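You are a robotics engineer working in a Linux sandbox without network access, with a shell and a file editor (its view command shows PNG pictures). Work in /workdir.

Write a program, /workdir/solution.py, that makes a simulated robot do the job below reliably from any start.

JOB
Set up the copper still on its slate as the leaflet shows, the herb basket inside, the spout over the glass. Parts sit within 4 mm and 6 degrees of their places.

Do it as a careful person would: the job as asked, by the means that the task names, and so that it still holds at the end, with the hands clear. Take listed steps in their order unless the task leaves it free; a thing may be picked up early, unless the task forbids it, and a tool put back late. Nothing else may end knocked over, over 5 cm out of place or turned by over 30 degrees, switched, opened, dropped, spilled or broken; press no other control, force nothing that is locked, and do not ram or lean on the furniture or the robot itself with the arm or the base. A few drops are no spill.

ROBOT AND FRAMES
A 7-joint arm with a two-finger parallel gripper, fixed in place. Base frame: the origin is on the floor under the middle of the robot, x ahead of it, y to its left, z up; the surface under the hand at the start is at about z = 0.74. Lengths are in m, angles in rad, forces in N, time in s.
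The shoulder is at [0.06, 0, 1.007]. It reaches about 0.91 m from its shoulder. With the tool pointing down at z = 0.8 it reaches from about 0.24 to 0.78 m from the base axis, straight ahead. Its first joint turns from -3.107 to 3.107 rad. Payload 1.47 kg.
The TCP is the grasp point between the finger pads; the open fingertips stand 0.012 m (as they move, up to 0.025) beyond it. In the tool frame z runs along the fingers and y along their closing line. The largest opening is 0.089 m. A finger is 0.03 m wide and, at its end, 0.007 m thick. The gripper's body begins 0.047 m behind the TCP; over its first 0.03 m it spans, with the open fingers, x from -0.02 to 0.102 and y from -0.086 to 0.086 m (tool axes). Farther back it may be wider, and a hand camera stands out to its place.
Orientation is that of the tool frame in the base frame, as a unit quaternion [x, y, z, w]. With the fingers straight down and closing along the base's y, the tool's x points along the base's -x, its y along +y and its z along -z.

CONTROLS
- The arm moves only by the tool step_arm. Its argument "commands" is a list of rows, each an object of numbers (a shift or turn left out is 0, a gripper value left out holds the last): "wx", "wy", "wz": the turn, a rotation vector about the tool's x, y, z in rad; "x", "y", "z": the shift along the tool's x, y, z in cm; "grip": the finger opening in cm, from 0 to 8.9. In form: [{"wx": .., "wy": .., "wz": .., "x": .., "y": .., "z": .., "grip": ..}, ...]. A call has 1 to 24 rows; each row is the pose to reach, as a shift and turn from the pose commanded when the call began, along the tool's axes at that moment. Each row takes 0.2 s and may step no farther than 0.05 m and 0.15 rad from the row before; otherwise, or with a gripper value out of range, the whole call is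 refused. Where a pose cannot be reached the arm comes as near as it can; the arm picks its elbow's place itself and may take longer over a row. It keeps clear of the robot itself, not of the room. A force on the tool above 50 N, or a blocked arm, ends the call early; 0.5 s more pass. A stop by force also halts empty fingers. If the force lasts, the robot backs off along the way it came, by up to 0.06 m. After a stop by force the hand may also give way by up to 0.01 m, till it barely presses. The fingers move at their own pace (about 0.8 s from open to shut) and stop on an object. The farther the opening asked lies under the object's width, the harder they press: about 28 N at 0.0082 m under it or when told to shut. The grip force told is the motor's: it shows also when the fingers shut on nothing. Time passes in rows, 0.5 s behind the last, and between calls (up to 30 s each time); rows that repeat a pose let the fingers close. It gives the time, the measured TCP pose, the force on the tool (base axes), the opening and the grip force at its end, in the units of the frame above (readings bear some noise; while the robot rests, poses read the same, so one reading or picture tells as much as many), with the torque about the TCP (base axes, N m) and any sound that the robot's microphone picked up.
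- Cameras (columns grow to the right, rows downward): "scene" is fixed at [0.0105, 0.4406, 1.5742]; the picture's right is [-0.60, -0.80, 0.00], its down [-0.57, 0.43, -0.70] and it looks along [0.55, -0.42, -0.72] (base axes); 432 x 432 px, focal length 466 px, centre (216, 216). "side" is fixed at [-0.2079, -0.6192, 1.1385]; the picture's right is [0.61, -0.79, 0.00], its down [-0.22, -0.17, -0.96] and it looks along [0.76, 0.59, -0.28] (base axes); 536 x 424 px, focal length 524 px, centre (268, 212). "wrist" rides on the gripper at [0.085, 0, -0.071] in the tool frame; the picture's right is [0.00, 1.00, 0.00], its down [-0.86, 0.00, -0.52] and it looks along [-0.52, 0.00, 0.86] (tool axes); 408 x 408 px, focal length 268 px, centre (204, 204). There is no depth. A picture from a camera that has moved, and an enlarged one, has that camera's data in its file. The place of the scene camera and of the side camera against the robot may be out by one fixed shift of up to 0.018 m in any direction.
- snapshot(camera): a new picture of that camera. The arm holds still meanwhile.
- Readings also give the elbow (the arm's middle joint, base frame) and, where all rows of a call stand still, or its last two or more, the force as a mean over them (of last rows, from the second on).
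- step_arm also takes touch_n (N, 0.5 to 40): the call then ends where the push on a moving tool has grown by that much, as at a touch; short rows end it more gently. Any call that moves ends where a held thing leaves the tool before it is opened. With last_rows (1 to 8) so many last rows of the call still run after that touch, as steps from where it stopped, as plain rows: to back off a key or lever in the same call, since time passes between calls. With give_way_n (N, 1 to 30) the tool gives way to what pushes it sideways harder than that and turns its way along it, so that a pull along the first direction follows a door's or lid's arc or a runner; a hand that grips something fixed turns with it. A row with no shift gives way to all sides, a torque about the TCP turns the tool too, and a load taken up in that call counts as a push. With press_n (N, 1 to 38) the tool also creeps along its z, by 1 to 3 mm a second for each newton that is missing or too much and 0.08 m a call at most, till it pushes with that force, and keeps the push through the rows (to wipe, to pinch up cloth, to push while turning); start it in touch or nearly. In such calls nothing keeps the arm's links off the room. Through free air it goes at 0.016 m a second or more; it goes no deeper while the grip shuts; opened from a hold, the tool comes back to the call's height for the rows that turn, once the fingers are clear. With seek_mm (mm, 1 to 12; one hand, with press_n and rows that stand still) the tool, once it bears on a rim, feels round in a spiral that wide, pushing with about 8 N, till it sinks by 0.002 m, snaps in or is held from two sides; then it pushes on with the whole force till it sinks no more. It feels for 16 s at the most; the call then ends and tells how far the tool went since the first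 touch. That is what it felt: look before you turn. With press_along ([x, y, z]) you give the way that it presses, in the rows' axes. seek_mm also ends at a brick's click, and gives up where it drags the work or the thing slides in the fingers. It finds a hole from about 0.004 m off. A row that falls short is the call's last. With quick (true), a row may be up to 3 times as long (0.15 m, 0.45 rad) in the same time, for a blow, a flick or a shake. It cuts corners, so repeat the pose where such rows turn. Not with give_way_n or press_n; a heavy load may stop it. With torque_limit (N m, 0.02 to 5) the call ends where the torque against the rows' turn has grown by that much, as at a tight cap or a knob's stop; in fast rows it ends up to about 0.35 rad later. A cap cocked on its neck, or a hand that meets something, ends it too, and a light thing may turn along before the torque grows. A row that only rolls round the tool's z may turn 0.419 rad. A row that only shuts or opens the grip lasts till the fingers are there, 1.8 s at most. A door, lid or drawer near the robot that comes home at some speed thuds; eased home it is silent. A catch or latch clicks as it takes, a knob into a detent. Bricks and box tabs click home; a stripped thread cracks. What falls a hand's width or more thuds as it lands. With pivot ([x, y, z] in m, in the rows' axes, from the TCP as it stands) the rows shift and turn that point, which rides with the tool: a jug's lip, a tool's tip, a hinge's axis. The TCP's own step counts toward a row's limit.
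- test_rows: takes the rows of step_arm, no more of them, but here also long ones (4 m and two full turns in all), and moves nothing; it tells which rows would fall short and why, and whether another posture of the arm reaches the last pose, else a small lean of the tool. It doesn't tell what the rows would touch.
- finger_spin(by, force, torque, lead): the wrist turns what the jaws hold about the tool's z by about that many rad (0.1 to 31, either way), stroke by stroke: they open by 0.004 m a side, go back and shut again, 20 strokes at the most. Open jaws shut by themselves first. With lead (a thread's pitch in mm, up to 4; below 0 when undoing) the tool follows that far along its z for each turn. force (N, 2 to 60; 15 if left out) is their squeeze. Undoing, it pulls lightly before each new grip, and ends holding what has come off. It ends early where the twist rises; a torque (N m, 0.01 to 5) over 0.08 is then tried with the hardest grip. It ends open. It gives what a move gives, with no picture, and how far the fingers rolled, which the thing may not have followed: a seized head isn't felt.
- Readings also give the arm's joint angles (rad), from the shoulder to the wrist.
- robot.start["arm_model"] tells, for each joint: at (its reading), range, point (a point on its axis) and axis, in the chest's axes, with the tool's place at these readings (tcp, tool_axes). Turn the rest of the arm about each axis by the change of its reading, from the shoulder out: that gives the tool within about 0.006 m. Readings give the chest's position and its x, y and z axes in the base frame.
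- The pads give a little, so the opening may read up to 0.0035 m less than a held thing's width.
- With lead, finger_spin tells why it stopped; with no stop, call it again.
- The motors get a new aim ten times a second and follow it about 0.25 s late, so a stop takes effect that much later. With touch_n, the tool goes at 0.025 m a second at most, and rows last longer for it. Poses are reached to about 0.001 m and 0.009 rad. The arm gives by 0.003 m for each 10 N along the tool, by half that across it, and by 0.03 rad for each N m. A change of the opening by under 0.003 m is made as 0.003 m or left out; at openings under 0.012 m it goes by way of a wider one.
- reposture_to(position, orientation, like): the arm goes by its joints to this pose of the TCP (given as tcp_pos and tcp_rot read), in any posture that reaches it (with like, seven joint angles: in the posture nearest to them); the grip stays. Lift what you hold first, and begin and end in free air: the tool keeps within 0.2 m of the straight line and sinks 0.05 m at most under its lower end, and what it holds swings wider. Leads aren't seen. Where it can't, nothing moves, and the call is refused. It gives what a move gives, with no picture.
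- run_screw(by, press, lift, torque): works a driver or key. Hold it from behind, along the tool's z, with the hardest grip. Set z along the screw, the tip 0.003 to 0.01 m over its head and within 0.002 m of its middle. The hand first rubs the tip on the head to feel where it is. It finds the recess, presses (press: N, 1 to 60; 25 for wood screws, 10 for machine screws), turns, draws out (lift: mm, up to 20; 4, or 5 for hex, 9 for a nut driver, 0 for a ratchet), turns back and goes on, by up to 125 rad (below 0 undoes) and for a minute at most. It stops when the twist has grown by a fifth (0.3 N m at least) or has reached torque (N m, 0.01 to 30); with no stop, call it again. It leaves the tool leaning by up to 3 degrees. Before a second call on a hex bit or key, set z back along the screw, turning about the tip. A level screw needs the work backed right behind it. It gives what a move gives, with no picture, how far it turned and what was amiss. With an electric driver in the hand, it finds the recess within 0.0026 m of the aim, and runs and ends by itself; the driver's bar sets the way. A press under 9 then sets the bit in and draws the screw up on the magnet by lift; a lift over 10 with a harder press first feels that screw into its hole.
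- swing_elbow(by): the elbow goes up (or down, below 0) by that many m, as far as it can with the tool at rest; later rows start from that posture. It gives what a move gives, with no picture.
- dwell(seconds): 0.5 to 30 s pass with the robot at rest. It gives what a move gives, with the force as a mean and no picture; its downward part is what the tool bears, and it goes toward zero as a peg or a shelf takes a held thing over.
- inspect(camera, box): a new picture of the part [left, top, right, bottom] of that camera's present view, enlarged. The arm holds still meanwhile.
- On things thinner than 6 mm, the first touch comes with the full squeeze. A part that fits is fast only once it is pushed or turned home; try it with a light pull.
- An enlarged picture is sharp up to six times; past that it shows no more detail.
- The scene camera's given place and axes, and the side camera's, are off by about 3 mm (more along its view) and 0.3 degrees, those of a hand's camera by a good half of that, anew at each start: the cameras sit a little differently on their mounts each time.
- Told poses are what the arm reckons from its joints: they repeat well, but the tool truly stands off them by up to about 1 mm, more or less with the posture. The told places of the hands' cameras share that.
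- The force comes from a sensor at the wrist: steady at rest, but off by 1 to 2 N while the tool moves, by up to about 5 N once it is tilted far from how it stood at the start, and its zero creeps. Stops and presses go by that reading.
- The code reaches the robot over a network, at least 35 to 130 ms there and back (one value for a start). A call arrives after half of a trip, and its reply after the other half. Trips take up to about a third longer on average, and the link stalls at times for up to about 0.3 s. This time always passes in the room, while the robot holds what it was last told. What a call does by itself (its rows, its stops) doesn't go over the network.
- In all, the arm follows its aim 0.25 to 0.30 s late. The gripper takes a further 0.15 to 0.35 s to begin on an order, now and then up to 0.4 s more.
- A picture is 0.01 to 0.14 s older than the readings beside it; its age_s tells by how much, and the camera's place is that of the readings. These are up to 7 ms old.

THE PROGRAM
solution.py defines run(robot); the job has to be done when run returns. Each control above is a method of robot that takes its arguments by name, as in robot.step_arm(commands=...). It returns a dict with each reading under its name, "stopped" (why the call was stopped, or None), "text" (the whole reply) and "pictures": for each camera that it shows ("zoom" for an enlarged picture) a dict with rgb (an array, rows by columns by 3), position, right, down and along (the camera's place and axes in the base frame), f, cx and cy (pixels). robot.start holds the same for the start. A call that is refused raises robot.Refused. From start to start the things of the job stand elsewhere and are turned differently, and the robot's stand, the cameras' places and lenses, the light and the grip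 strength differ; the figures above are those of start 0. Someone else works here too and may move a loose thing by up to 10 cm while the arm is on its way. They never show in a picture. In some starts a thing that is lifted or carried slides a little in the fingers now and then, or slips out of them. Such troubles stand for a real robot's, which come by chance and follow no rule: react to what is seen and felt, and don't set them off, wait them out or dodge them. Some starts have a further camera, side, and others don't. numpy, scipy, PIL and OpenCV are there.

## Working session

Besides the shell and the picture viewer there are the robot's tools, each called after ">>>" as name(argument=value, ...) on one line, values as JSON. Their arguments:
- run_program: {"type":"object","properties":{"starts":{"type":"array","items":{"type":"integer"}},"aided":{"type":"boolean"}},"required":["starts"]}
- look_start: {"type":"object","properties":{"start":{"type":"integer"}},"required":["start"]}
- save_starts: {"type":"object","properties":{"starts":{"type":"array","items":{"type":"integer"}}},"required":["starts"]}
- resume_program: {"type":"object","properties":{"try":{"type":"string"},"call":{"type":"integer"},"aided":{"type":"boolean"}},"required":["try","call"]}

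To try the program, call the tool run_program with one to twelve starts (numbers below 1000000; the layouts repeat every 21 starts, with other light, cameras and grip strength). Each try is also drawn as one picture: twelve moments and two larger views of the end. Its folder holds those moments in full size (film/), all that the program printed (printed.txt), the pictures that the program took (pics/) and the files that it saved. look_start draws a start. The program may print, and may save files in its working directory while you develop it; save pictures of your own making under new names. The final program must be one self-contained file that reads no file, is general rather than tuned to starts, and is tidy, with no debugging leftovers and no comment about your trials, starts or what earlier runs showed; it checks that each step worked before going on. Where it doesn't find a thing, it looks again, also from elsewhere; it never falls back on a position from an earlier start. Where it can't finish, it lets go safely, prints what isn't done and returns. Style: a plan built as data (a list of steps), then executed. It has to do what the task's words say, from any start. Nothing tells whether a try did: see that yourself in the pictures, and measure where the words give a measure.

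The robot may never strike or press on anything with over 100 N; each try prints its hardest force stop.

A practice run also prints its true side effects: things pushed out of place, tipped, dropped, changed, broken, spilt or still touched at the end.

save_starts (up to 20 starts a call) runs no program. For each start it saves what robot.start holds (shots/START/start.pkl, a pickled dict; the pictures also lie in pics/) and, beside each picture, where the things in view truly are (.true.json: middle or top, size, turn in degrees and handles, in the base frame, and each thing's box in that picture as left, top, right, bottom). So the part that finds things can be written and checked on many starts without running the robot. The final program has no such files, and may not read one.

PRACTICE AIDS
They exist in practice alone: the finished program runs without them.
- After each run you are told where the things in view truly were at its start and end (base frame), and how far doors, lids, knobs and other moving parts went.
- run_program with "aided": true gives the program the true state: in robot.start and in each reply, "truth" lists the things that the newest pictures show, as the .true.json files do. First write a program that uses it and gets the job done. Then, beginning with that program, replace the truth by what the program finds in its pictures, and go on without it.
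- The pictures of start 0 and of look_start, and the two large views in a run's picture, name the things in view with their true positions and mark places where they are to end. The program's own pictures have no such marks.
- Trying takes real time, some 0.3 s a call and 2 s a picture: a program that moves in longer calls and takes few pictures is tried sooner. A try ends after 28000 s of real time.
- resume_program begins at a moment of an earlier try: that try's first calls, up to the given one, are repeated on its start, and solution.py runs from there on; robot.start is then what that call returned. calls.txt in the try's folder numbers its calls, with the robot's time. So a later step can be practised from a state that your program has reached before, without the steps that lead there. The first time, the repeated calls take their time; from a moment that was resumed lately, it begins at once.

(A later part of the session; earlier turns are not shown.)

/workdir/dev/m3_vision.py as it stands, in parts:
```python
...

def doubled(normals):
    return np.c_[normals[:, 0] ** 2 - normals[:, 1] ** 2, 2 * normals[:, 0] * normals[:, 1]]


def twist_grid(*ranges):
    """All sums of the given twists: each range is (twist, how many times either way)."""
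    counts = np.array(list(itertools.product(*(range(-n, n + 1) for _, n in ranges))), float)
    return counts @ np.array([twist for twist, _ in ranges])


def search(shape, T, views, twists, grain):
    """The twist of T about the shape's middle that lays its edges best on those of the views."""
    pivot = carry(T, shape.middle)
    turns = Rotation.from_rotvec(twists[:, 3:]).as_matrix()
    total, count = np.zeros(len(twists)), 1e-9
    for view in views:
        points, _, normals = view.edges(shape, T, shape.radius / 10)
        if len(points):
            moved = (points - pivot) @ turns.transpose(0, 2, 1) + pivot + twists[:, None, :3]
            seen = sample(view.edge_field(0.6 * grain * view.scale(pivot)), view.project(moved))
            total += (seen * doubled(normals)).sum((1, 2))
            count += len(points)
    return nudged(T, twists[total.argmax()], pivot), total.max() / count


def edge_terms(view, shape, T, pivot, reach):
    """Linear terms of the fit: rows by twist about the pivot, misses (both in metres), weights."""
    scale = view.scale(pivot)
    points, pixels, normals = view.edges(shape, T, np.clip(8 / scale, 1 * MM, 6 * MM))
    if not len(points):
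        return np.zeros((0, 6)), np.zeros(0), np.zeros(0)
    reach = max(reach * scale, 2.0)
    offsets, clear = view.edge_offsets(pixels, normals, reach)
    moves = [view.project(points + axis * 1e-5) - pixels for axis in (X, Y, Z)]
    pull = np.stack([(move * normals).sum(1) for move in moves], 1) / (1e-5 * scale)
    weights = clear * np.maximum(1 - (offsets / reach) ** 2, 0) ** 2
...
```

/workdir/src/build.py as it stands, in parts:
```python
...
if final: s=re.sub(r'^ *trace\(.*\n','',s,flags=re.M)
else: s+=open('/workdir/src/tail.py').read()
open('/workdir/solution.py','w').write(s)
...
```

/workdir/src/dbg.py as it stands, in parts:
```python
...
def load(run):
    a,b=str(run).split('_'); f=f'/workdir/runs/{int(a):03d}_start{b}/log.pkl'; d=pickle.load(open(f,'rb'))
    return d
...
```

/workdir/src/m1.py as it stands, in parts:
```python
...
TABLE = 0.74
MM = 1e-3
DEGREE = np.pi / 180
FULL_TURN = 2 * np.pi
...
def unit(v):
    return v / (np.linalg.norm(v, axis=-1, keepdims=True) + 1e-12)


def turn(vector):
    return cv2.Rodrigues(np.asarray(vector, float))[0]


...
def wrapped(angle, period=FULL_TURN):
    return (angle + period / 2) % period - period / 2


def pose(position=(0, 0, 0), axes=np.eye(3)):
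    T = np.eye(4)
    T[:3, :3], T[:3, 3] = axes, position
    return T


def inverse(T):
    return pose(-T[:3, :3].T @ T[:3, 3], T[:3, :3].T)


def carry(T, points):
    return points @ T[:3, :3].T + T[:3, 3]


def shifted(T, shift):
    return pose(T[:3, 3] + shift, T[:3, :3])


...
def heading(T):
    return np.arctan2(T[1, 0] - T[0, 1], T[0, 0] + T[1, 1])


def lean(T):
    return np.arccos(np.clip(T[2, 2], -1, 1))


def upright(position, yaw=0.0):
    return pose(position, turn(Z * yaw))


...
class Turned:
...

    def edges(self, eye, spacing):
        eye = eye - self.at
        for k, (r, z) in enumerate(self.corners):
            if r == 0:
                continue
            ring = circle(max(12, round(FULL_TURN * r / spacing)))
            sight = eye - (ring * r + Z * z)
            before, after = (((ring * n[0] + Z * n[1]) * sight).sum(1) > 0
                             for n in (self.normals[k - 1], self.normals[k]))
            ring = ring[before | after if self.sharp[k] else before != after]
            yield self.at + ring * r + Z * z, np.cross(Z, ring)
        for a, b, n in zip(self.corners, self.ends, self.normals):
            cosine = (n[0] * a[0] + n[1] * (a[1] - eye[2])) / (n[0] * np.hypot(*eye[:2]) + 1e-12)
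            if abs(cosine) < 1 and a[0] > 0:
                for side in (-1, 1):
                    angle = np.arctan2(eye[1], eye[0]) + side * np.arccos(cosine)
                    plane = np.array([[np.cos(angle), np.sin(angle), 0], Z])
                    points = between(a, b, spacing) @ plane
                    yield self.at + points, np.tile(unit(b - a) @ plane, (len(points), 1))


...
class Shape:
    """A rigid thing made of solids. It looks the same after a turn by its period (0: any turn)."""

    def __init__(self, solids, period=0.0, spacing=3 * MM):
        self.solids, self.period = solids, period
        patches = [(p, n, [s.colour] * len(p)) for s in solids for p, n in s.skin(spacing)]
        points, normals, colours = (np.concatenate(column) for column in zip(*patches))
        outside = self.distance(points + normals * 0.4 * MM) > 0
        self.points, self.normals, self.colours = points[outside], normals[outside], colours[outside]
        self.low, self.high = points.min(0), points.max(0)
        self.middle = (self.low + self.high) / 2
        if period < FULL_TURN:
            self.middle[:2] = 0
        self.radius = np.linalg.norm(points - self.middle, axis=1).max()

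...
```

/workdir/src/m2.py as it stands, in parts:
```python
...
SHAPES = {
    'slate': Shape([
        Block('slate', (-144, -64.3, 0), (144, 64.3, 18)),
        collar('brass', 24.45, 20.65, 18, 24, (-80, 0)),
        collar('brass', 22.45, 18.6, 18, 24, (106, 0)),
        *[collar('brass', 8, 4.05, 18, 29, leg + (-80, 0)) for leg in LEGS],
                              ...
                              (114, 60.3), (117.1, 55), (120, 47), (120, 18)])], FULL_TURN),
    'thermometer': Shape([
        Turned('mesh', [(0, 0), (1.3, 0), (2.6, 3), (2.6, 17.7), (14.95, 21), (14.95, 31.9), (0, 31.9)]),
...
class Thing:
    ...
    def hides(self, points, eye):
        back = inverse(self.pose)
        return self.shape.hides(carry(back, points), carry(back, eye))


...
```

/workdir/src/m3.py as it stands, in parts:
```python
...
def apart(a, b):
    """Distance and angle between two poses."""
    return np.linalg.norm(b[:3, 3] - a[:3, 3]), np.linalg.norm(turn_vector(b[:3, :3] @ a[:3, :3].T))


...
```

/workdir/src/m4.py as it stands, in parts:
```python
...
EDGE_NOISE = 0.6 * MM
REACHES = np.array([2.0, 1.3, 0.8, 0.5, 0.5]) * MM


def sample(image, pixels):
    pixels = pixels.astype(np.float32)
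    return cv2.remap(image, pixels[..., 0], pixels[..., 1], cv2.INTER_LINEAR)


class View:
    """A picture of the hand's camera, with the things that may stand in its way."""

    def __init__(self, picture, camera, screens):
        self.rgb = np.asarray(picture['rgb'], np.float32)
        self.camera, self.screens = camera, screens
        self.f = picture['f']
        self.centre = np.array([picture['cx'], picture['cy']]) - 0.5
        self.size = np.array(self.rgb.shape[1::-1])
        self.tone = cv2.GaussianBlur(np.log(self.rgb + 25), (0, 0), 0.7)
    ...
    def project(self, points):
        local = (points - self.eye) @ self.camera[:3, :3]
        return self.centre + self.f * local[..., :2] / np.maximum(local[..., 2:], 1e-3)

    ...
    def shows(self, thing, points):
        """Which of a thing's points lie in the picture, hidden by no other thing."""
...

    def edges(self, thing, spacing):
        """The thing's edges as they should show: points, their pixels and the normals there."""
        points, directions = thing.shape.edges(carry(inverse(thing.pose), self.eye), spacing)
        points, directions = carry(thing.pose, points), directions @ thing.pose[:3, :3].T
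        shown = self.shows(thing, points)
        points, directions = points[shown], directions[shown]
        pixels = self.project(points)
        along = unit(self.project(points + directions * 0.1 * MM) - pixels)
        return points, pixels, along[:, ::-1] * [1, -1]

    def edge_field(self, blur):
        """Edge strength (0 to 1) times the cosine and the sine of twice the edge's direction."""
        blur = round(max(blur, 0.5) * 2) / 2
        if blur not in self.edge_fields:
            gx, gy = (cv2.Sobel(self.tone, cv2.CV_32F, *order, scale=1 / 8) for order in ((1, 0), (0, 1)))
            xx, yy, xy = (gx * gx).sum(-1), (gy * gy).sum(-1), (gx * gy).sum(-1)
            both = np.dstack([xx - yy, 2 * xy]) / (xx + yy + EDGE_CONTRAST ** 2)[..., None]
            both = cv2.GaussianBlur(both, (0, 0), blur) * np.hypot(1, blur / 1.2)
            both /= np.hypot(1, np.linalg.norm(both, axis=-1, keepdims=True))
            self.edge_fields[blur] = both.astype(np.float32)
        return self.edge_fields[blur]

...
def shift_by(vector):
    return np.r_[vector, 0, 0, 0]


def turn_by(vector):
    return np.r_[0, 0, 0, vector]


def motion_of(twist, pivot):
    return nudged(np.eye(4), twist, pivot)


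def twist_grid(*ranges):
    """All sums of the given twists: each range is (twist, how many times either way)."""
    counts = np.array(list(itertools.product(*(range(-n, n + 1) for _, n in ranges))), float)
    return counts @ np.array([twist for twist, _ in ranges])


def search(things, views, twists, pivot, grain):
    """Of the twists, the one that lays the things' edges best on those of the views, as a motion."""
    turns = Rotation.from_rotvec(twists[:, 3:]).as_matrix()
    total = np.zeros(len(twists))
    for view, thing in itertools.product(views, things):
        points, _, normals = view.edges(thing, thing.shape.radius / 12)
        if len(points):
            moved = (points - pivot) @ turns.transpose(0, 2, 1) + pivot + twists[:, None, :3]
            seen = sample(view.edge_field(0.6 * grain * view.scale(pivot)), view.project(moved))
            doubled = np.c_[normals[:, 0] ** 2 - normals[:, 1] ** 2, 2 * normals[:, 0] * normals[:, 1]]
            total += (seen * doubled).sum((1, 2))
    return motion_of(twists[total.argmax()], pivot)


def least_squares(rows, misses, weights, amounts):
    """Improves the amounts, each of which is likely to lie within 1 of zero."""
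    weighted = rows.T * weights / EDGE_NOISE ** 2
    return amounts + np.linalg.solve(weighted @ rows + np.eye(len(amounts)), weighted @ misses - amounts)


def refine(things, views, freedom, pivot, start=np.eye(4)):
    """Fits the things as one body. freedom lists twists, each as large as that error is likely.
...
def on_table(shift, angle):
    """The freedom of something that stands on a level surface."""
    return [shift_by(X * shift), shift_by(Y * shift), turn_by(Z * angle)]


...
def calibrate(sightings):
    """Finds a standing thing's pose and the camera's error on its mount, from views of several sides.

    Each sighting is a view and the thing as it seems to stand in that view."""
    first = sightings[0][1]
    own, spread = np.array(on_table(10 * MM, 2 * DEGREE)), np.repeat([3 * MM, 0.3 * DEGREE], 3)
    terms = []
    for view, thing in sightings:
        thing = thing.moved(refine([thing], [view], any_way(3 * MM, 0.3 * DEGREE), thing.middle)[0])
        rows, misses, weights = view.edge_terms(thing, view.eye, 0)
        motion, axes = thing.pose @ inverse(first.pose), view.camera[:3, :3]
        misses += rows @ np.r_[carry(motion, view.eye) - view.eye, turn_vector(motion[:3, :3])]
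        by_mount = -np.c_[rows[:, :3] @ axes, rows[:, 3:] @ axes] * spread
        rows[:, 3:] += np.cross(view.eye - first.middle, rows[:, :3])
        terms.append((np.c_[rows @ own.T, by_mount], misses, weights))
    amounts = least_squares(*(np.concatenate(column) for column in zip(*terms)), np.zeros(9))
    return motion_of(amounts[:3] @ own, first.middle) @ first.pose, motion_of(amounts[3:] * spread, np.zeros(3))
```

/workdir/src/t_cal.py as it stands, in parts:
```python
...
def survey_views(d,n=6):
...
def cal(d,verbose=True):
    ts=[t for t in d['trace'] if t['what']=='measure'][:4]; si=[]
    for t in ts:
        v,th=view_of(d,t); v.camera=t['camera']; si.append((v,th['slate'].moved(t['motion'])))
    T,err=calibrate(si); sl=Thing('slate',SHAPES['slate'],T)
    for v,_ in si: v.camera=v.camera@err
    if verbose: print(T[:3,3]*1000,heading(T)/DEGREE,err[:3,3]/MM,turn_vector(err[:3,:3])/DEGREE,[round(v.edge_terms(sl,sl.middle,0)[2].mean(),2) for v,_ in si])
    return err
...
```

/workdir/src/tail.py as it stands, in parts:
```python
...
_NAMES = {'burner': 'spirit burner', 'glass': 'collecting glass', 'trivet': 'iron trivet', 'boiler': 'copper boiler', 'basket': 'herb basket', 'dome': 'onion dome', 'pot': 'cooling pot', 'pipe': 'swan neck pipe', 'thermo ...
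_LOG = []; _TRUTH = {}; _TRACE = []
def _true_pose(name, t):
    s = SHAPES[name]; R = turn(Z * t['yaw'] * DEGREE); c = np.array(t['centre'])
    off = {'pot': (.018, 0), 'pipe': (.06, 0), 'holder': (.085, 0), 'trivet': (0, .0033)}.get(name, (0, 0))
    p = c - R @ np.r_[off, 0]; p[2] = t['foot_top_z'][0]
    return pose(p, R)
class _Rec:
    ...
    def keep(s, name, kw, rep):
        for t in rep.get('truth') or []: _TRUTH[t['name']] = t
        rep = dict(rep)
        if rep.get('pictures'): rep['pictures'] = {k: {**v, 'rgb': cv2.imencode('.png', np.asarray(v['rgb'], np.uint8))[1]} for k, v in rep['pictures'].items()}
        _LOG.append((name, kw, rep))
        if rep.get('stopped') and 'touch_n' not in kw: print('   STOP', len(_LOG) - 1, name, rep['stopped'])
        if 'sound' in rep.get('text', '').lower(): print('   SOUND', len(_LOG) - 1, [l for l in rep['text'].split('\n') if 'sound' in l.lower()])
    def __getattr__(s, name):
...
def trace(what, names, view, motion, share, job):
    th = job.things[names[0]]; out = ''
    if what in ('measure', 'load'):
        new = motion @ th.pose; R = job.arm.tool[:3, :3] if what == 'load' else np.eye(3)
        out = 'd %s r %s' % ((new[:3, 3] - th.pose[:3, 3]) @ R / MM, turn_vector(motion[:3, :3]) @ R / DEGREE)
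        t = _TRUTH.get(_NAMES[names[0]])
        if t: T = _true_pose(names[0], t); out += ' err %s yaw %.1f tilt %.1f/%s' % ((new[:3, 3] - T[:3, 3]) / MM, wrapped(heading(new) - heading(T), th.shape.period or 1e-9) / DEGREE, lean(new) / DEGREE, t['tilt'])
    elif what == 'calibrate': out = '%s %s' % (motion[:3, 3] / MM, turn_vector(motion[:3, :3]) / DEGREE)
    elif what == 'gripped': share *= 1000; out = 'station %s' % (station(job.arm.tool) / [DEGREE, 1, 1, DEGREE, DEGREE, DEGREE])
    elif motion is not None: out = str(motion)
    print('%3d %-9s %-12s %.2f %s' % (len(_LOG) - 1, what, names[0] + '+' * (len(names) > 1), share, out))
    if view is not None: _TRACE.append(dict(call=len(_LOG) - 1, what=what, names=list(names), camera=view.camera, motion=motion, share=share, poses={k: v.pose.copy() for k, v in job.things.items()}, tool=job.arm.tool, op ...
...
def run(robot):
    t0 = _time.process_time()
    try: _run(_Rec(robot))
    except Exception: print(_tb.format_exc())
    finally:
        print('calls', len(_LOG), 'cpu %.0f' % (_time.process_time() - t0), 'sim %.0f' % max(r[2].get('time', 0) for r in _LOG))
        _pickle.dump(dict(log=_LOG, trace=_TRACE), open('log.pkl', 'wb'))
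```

View /workdir/pics/m.png

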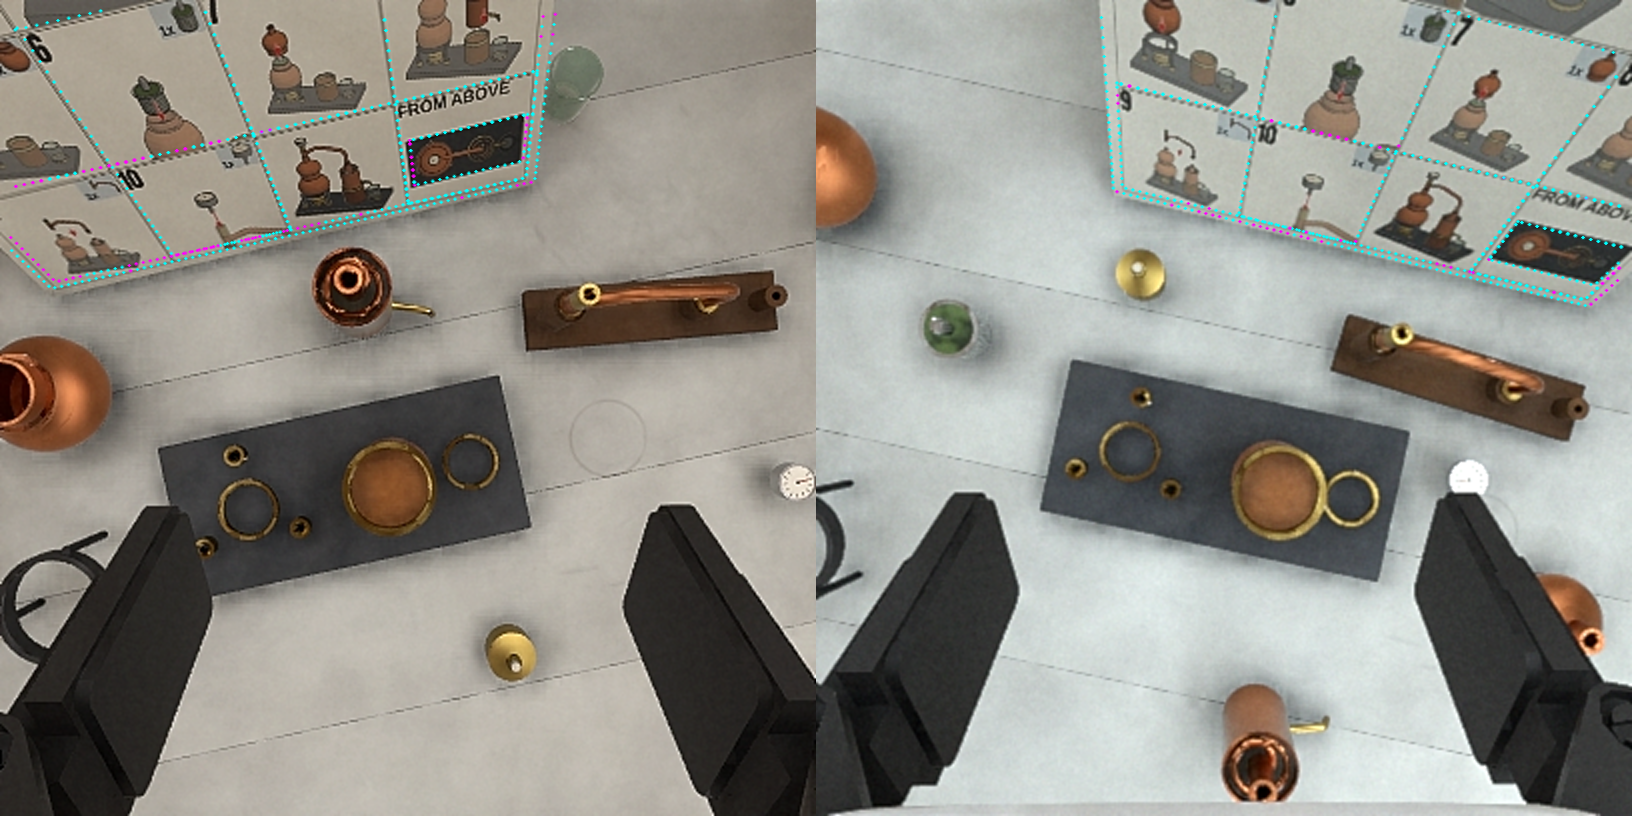

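```bash
cd /workdir/src; python - <<'EOF'
s=open('m1.py').read()
s=s.replace("""        self.solids, self.period = solids, period
""","""        self.solids, self.period = solids, period
        self.round = isinstance(solids[0], Turned) and not solids[0].at.any()
""")
s=s.replace("        if period < FULL_TURN:\n","        if self.round:\n")
open('m1.py','w').write(s)
s=open('m4.py').read()
s=s.replace("""REACHES = np.array([2.0, 1.3, 0.8, 0.5, 0.5]) * MM
""","""REACHES = np.array([2.0, 1.3, 0.8, 0.5, 0.5]) * MM

# Log tones against the table's (brightness, red over green, green over blue) and their spreads.
COLOURS = {
    'brass': ((-0.50, 0.13, 0.35), (0.40, 0.07, 0.14)),
    'copper': ((-0.65, 0.37, 0.28), (0.45, 0.13, 0.10)),
    'wood': ((-0.88, 0.21, 0.18), (0.25, 0.07, 0.07)),
    'glass': ((-0.22, -0.06, 0.055), (0.20, 0.035, 0.03)),
    'herb': ((-0.63, -0.09, 0.19), (0.25, 0.05, 0.09)),
    'iron': ((-0.88, 0.0, 0.0), (0.28, 0.035, 0.035)),
    'slate': ((-0.80, -0.01, -0.04), (0.22, 0.04, 0.04)),
    'steel': ((-0.15, 0.0, 0.0), (0.45, 0.04, 0.04)),
    'pale': ((0.05, 0.01, 0.02), (0.40, 0.04, 0.05)),
    'paper': ((-0.10, 0.02, 0.03), (0.25, 0.04, 0.04)),
    'red': ((-0.30, 0.30, 0.02), (0.50, 0.30, 0.10)),
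}
""")
s=s.replace("""    def edge_field(self, blur):""","""    def likeness(self, colour, table_tone):
        \"\"\"How well each pixel suits the colour, from 0 to 1.\"\"\"
        red, green, blue = np.moveaxis(self.tone - table_tone, -1, 0)
        mean, spread = COLOURS[colour]
        off = (np.dstack([(red + green + blue) / 3, red - green, green - blue]) - mean) / spread
        return np.exp(-0.25 * (off ** 2).sum(-1)).astype(np.float32)

    def edge_field(self, blur):""")
a=s.index("def search("); b=s.index("def least_squares(")
s=s[:a]+'''def doubled(normals):
    return np.c_[normals[:, 0] ** 2 - normals[:, 1] ** 2, 2 * normals[:, 0] * normals[:, 1]]


def search(things, views, twists, pivot, grain):
    """Of the twists, the one that lays the things' edges best on those of the views, as a motion."""
    turns = Rotation.from_rotvec(twists[:, 3:]).as_matrix()
    total = -1e-3 * np.linalg.norm(twists, axis=1)
    for view, thing in itertools.product(views, things):
        points, _, normals = view.edges(thing, thing.shape.radius / 12)
        if len(points):
            moved = (points - pivot) @ turns.transpose(0, 2, 1) + pivot + twists[:, None, :3]
            seen = sample(view.edge_field(0.6 * grain * view.scale(pivot)), view.project(moved))
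            total += (seen * doubled(normals)).sum((1, 2))
    return motion_of(twists[total.argmax()], pivot)


def best_spin(thing, views):
    """The motion about its own axis that best explains the legs, spout or needle of a round thing."""
    shape = thing.shape
    if not (shape.round and shape.period):
        return np.eye(4)
    angles = wrapped(np.arange(0, shape.period, 4 * DEGREE), shape.period)
    motions = [motion_of(turn_by(thing.pose[:3, 2] * angle), thing.pose[:3, 3]) for angle in angles]
    total = -1e-3 * abs(angles)
    for view, (k, motion) in itertools.product(views, enumerate(motions)):
        scale = view.scale(thing.middle)
        _, pixels, normals = view.edges(thing.moved(motion), 4 / scale, marks_only=True)
        if len(pixels):
            seen = sample(view.edge_field(0.02 * shape.radius * scale), pixels[None])[0]
            total[k] += ((seen * doubled(normals)).sum(1) - 0.25).sum()
    return motions[total.argmax()]


'''+s[b:]
s=s.replace("""    def edges(self, thing, spacing):
        \"\"\"The thing's edges as they should show: points, their pixels and the normals there.\"\"\"
        points, directions = thing.shape.edges(carry(inverse(thing.pose), self.eye), spacing)""","""    def edges(self, thing, spacing, marks_only=False):
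        \"\"\"The thing's edges as they should show: points, their pixels and the normals there.\"\"\"
        points, directions = thing.shape.edges(carry(inverse(thing.pose), self.eye), spacing, marks_only)""")
s=s.replace("np.repeat([3 * MM, 0.3 * DEGREE], 3)","np.r_[2 * MM, 2 * MM, 4 * MM, [0.2 * DEGREE] * 3]")
s=s.replace("""        terms.append((np.c_[rows @ own.T, by_mount], misses, weights))
    amounts""","""        terms.append((np.c_[rows @ own.T, by_mount], misses, weights * 0.05))  # a view errs as a whole
    amounts""")
open('m4.py','w').write(s)
s=open('m1.py').read()
s=s.replace("""        self.round = isinstance(solids[0], Turned) and not solids[0].at.any()
""","""        self.marks = [solid for solid in solids if not isinstance(solid, Turned) or solid.at.any()]
        self.round = solids[0] not in self.marks
""")
s=s.replace("""    def edges(self, eye, spacing):
        \"\"\"Points and directions of the edges that show from the eye.\"\"\"
        found = [edge for solid in self.solids for edge in solid.edges(eye, spacing)]""","""    def edges(self, eye, spacing, marks_only=False):
        \"\"\"Points and directions of the edges that show from the eye.\"\"\"
        solids = self.marks if marks_only else self.solids
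        found = [edge for solid in solids for edge in solid.edges(eye, spacing)]""")
s=s.replace('''    """A rigid thing made of solids. It looks the same after a turn by its period (0: any turn)."""''','''    """A rigid thing made of solids, its body first; those not turned about its z axis are its marks.

    It looks the same after a turn about z by its period (0: by any turn)."""''')
open('m1.py','w').write(s)
s=open('m2.py').read().replace("'mesh'","'steel'")
open('m2.py','w').write(s)
EOF
cat > m6.py <<'EOF'
from m5 import *
# ---------------------------------------------------------------- finding things on the table

AREA_LOW, AREA_HIGH = np.array([0.22, -0.72]), np.array([0.96, 0.72])
FOUND = 0.25


def table_tone(views):
    spots = np.array([(x, y, TABLE) for x in np.arange(0.3, 0.8, 0.02) for y in np.arange(-0.5, 0.5, 0.02)])
    table = Thing('table', None, None)
    return np.median(np.concatenate([
        sample(view.tone, view.project(spots)[None])[0][view.shows(table, spots)] for view in views]), axis=0)


def facing(thing, eye):
    """Which points of the thing's skin face the eye, hidden by no other part of it."""
    points, normals = thing.points, thing.shape.normals @ thing.pose[:3, :3].T
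    shown = (unit(eye - points) * normals).sum(1) > 0.35
    shown[shown] = ~thing.hides(points[shown], eye)
    return shown


def thinned(count, most):
    """At most so many of count indices, spread without a pattern."""
    return np.random.default_rng(0).permutation(count)[:most]


class Finder:
    """Looks for things in views that look straight down, by their edges and their colours."""

    def __init__(self, views, tone):
        self.views = views
        self.likeness = [{colour: view.likeness(colour, tone) for colour in COLOURS} for view in views]

    @staticmethod
    def uncovered(view, name):
        """1 where the picture shows none of the known things but the named one, else 0."""
        mask = np.ones(view.rgb.shape[:2], np.float32)
        for thing in view.screens:
            for solid in thing.shape.solids if thing.name != name else ():
                points = carry(thing.pose, np.concatenate([p for p, _ in solid.skin(thing.shape.radius / 8)]))
                points = points[(points - view.eye) @ view.camera[:3, 2] > 0.02]
                if len(points):
                    cv2.fillConvexPoly(mask, cv2.convexHull(view.project(points).astype(np.int32)), 0)
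        return cv2.erode(mask, np.ones((3, 3)))

    def layer(self, kind, height, cell, masks):
        """A map of a colour, or of edges, in the level plane at that height: the mean of the views."""
        size = tuple(((AREA_HIGH - AREA_LOW) / cell).astype(int))
        total, count = 0, 1e-3
        for view, likeness, mask in zip(self.views, self.likeness, masks):
            lens = np.array([[view.f, 0, view.centre[0]], [0, view.f, view.centre[1]], [0, 0, 1]])
            plane = np.c_[X * cell, Y * cell, np.r_[AREA_LOW, height] - view.eye]
            if kind == 'edge':
                field = view.edge_field(0.7 * cell * view.scale(np.r_[view.eye[:2], height]))
                c, s = doubled(unit(view.camera[None, :2, 0]))[0]
                image = field @ np.float32([[c, s], [s, -c]])
            else:
                image = likeness[kind][..., None]
            seen = cv2.warpPerspective(np.dstack([mask, image * mask[..., None]]),
                                       lens @ view.camera[:3, :3].T @ plane, size,
                                       flags=cv2.INTER_LINEAR | cv2.WARP_INVERSE_MAP)
            total, count = total + seen[..., 1:], count + seen[..., :1]
        return (total / count).transpose(2, 1, 0)

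    def guesses(self, thing, rests, yaws):
        """The likeliest poses of the thing, each one of the rests turned by a yaw and shifted."""
        shape, cell = thing.shape, np.clip(thing.shape.radius / 20, 2.5 * MM, 6 * MM)
        masks = [self.uncovered(view, thing.name) for view in self.views]
        border = int(shape.radius / cell) + 2
        size = ((AREA_HIGH - AREA_LOW) / cell).astype(int)

        @functools.lru_cache(maxsize=None)
        def padded(kind, level):
            layer = self.layer(kind, TABLE + level * 2 * cell, cell, masks)
            return np.pad(layer, ((0, 0), (border, border), (border, border)))

        def at(kind, point):
            i, j = np.round(point[:2] / cell).astype(int) + border
            return padded(kind, round((point[2] - TABLE) / (2 * cell)))[:, i:i + size[0], j:j + size[1]]

        peaks = []
        for rest in rests:
            lying = replace(thing, pose=shifted(rest, -carry(rest, shape.middle) * [1, 1, 0]))
            eye = lying.middle + Z
            edges, directions = shape.edges(carry(inverse(lying.pose), eye), shape.radius / 15)
            edges, directions = carry(lying.pose, edges), directions @ rest[:3, :3].T
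            level = np.flatnonzero((abs(directions[:, 2]) < 0.9) & (edges[:, 2] < TABLE + 0.14))
            level = level[thinned(len(level), 100)]
            skin = np.flatnonzero(facing(lying, eye) & (lying.points[:, 2] < TABLE + 0.14))
            skin = skin[thinned(len(skin), 60)]
            for yaw in yaws if shape.period or 0.1 < lean(rest) < 3 else [0.0]:
                R = turn(Z * yaw)
                normals = doubled(unit(np.cross(Z, directions[level] @ R.T)[:, :2])).astype(np.float32)
                edge = sum(np.tensordot(n, at('edge', p), 1) for p, n in zip(edges[level] @ R.T, normals))
                colour = sum(at(c, p)[0] for p, c in zip(lying.points[skin] @ R.T, shape.colours[skin]))
                score = edge * colour / (len(level) * len(skin))
                for _ in range(3):
                    i, j = np.unravel_index(score.argmax(), size)
                    place = np.r_[AREA_LOW + np.array([i, j]) * cell, 0]
                    peaks.append((score[i, j], upright(place, yaw) @ lying.pose))
                    score[max(i - border, 0):i + border, max(j - border, 0):j + border] = -1
        best = []
        for _, T in sorted(peaks, key=lambda peak: -peak[0]):
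            if len(best) < 5 and all(np.dot(apart(T, other), [1, shape.radius]) > shape.radius for other in best):
                best.append(T)
        return best

    def rate(self, thing):
        """Fits a guess to the views; gives the fitted thing and how well edges and colours agree."""
        shape = thing.shape
        views = [view for view in self.views if view.shows(thing, thing.points[::20]).mean() > 0.2]
        turns = 0 if shape.round and lean(thing.pose) < 0.1 else 5
        twists = twist_grid((shift_by(X * 1.5 * MM), 5), (shift_by(Y * 1.5 * MM), 5),
                            (turn_by(Z * 2 * MM / shape.radius), turns))
        thing = thing.moved(search([thing], views, twists, thing.middle, 2 * MM))
        thing = thing.moved(best_spin(thing, views))
        thing = thing.moved(refine([thing], views, on_table(3 * MM, 3 * DEGREE), thing.middle)[0])
        edges, colours = [np.zeros(1)], [np.zeros(1)]
        for view in views:
            _, pixels, normals = view.edges(thing, shape.radius / 15)
            if len(pixels):
                edges.append((sample(view.edge_field(0), pixels[None])[0] * doubled(normals)).sum(1))
            shown = facing(thing, view.eye)
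            shown[shown] = view.shows(thing, thing.points[shown])
            for colour in set(shape.colours[shown]):
                pixels = view.project(thing.points[shown & (shape.colours == colour)])
                colours.append(sample(self.likeness[self.views.index(view)][colour], pixels[None])[0])
        return thing, np.concatenate(edges).mean() * np.concatenate(colours).mean()

    def find(self, name, rests):
        """The named thing, lying in one of the rests, or None."""
        thing = Thing(name, SHAPES[name], None)
        yaws = np.arange(0, thing.shape.period or FULL_TURN, max(8 * MM / thing.shape.radius, 2 * DEGREE))
        if name == 'leaflet':
            yaws = yaws[abs(wrapped(yaws + 90 * DEGREE)) < 45 * DEGREE]  # it faces the robot
        rated = [self.rate(replace(thing, pose=T)) for T in self.guesses(thing, rests, yaws)]
        thing, score = max(rated, key=lambda pair: pair[1])
        trace('find', [name], None, rated, score, None)
        return thing if score > FOUND else None
EOF
python - <<'EOF'
s=open('/workdir/src/tail.py').read()
s=s.replace("""    th = job.things[names[0]]; out = ''
""","""    out = ''
    if what == 'find':
        t = _TRUTH.get(_NAMES[names[0]]); best = max(motion, key=lambda p: p[1])[0]
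        out = 'all %s' % np.array([r[1] for r in motion])
        if t: T = _true_pose(names[0], t); out += ' err %s yaw %.1f tilt %.0f/%s off %s' % ((best.pose[:3, 3] - T[:3, 3]) / MM, wrapped(heading(best.pose) - heading(T), best.shape.period or 1e-9) / DEGREE, lean(best.pose) / DEGREE, t['tilt'], [int(np.linalg.norm(r[0].middle - carry(T, best.shape.middle)) / MM) for r in motion])
        motion = None
    else: th = job.things[names[0]]
""")
s=s.replace("    print('%3d %-9s","    _say('%3d %-9s").replace("def _true_pose","_OUT = [None]\ndef _say(*a):\n    print(*a, file=_OUT[0], flush=True)\ndef _true_pose")
s=s.replace("print('   STOP'","_say('   STOP'").replace("print('   SOUND'","_say('   SOUND'")
s=s.replace("    t0 = _time.process_time()\n","    t0 = _time.process_time(); _OUT[0] = open('trace.txt', 'w')\n")
open('/workdir/src/tail.py','w').write(s)
EOF
python build.py; cat > t_find.py <<'EOF'
from t_cal import *
import time
for r in sys.argv[1:]:
    d=load(r); err=cal(d); vs=survey_views(d,int(os.environ.get('N',6)) if 0 else 6)
    S._TRUTH.clear()
    for l in d['log'][:24]:
        for t in l[2].get('truth') or []: S._TRUTH.setdefault(t['name'],t)
    for v in vs: v.camera=v.camera@err
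    F=Finder(vs,table_tone(vs))
    for name in ('slate','leaflet','holder','pipe','boiler','pot','dome','trivet','basket','burner','glass','thermometer'):
        t=time.time(); th=F.find(name,[upright((0,0,TABLE+.016*(name=='pipe')))])
        if th:
            for v in vs: v.screens.append(th)
        print('      %.1fs'%(time.time()-t),end='')
EOF
python t_find.py 9_0 9_1 | sed 's/np.float[0-9]*//g'
```

```text
1369 lines
[549.85   0.15 740.  ] -89.88132114015404 [-0.05  0.4  -0.71] [-0.14 -0.15 -0.08] [(0.79), (0.84), (0.82), (0.81)]
 -1 find      slate        0.46 all [0.46 0.09 0.06 0.07 0.06] err [-0.74  0.02  0.  ] yaw -0.0 tilt 0/0 off [0, 28, 59, 74, 138]
      3.8s -1 find      leaflet      0.40 all [0.4  0.12 0.1  0.05 0.03] err [-2.03  0.47 -0.  ] yaw -0.2 tilt 0/0 off [2, 302, 343, 231, 155]
      1.6s -1 find      holder       0.26 all [0.26 0.17 0.05 0.06 0.06] err [-2.12 -0.05  0.  ] yaw 0.3 tilt 0/0 off [1, 1, 10, 949, 926]
      1.3s -1 find      pipe         0.33 all [0.06 0.07 0.04 0.33 0.03] err [-1.71  0.25  0.  ] yaw 0.3 tilt 0/0 off [925, 932, 923, 1, 924]
      1.4s -1 find      boiler       0.37 all [0.37 0.17 0.12] err [-0.55 -0.03  0.  ] yaw -0.0 tilt 0/0 off [0, 466, 776]
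      0.7s -1 find      pot          0.41 all [0.41 0.14 0.14 0.15 0.41] err [-1.23 -0.06 -0.  ] yaw -0.1 tilt 0/0 off [1, 645, 645, 651, 1]
      4.5s -1 find      dome         0.50 all [0.5  0.09 0.1 ] err [-0.88  0.11  0.  ] yaw 0.0 tilt 0/0 off [0, 1089, 1074]
      0.4s -1 find      trivet       0.48 all [0.48 0.47 0.03 0.03 0.02] err [ 0.12 -0.4   0.  ] yaw 0.1 tilt 0/0 off [0, 0, 667, 667, 461]
      3.7s -1 find      basket       0.38 all [0.38 0.1  0.14] err [-0.29  0.19  0.  ] yaw -0.0 tilt 0/0 off [0, 152, 571]
      0.5s -1 find      burner       0.39 all [0.39 0.03 0.02] err [-1.18  0.2   0.  ] yaw 0.0 tilt 0/0 off [1, 756, 623]
      0.4s -1 find      glass        0.28 all [0.28 0.04 0.04] err [-0.26 -0.87  0.  ] yaw 0.0 tilt 0/0 off [0, 420, 42]
      0.4s -1 find      thermometer  0.44 all [0.44 0.44 0.44 0.44 0.15] err [0.41 1.66 0.  ] yaw 8.3 tilt 0/0 off [1, 1, 1, 1, 1047]
      2.1s[550.46 -49.4  740.  ] -89.95771194479305 [-1.62 -0.39  3.28] [ 0.05 -0.02  0.02] [(0.88), (0.87), (0.86), (0.85)]
 -1 find      slate        0.46 all [0.46 0.11 0.07 0.04 0.07] err [0.39 0.77 0.  ] yaw 0.0 tilt 0/0 off [0, 22, 33, 66, 32]
      3.2s -1 find      leaflet      0.41 all [0.41 0.1  0.1  0.03 0.06] err [-0.17  1.96  0.  ] yaw 0.1 tilt 0/0 off [1, 304, 329, 300, 573]
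      1.7s -1 find      holder       0.25 all [0.25 0.19 0.06 0.05 0.06] err [ 0.95 -1.89 -0.  ] yaw -0.5 tilt 0/0 off [1, 0, 13, 124, 969]
      1.2s -1 find      pipe         0.15 all [0.09 0.07 0.15 0.05 0.1 ] err [-376.56  966.5     0.  ] yaw 21.1 tilt 0/0 off [995, 994, 1030, 955, 1023]
      1.2s -1 find      boiler       0.43 all [0.43 0.11 0.12] err [0.27 1.32 0.  ] yaw 0.0 tilt 0/0 off [1, 616, 567]
      0.4s -1 find      pot          0.35 all [0.35 0.35 0.35 0.35 0.35] err [0.67 1.03 0.  ] yaw -0.1 tilt 0/0 off [1, 1, 1, 1, 1]
      5.0s -1 find      dome         0.45 all [0.45 0.12 0.09] err [0.13 1.13 0.  ] yaw 0.0 tilt 0/0 off [1, 1261, 1232]
      0.3s -1 find      trivet       0.47 all [0.47 0.46 0.08 0.08 0.07] err [0.52 0.75 0.  ] yaw 0.0 tilt 0/0 off [0, 0, 725, 727, 728]
      2.6s -1 find      basket       0.36 all [0.36 0.09 0.13] err [-0.47  0.81  0.  ] yaw 0.0 tilt 0/0 off [0, 710, 813]
      0.4s -1 find      burner       0.46 all [0.46 0.01 0.03] err [0.36 0.26 0.  ] yaw 0.0 tilt 0/0 off [0, 570, 561]
      0.4s -1 find      glass        0.25 all [0.25 0.05 0.03] err [0.33 0.54 0.  ] yaw 0.0 tilt 0/0 off [0, 369, 40]
      0.3s -1 find      thermometer  0.41 all [0.41 0.41 0.41 0.41 0.15] err [0.46 0.49 0.  ] yaw -108.2 tilt 0/0 off [0, 0, 0, 0, 287]
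      2.2s
```

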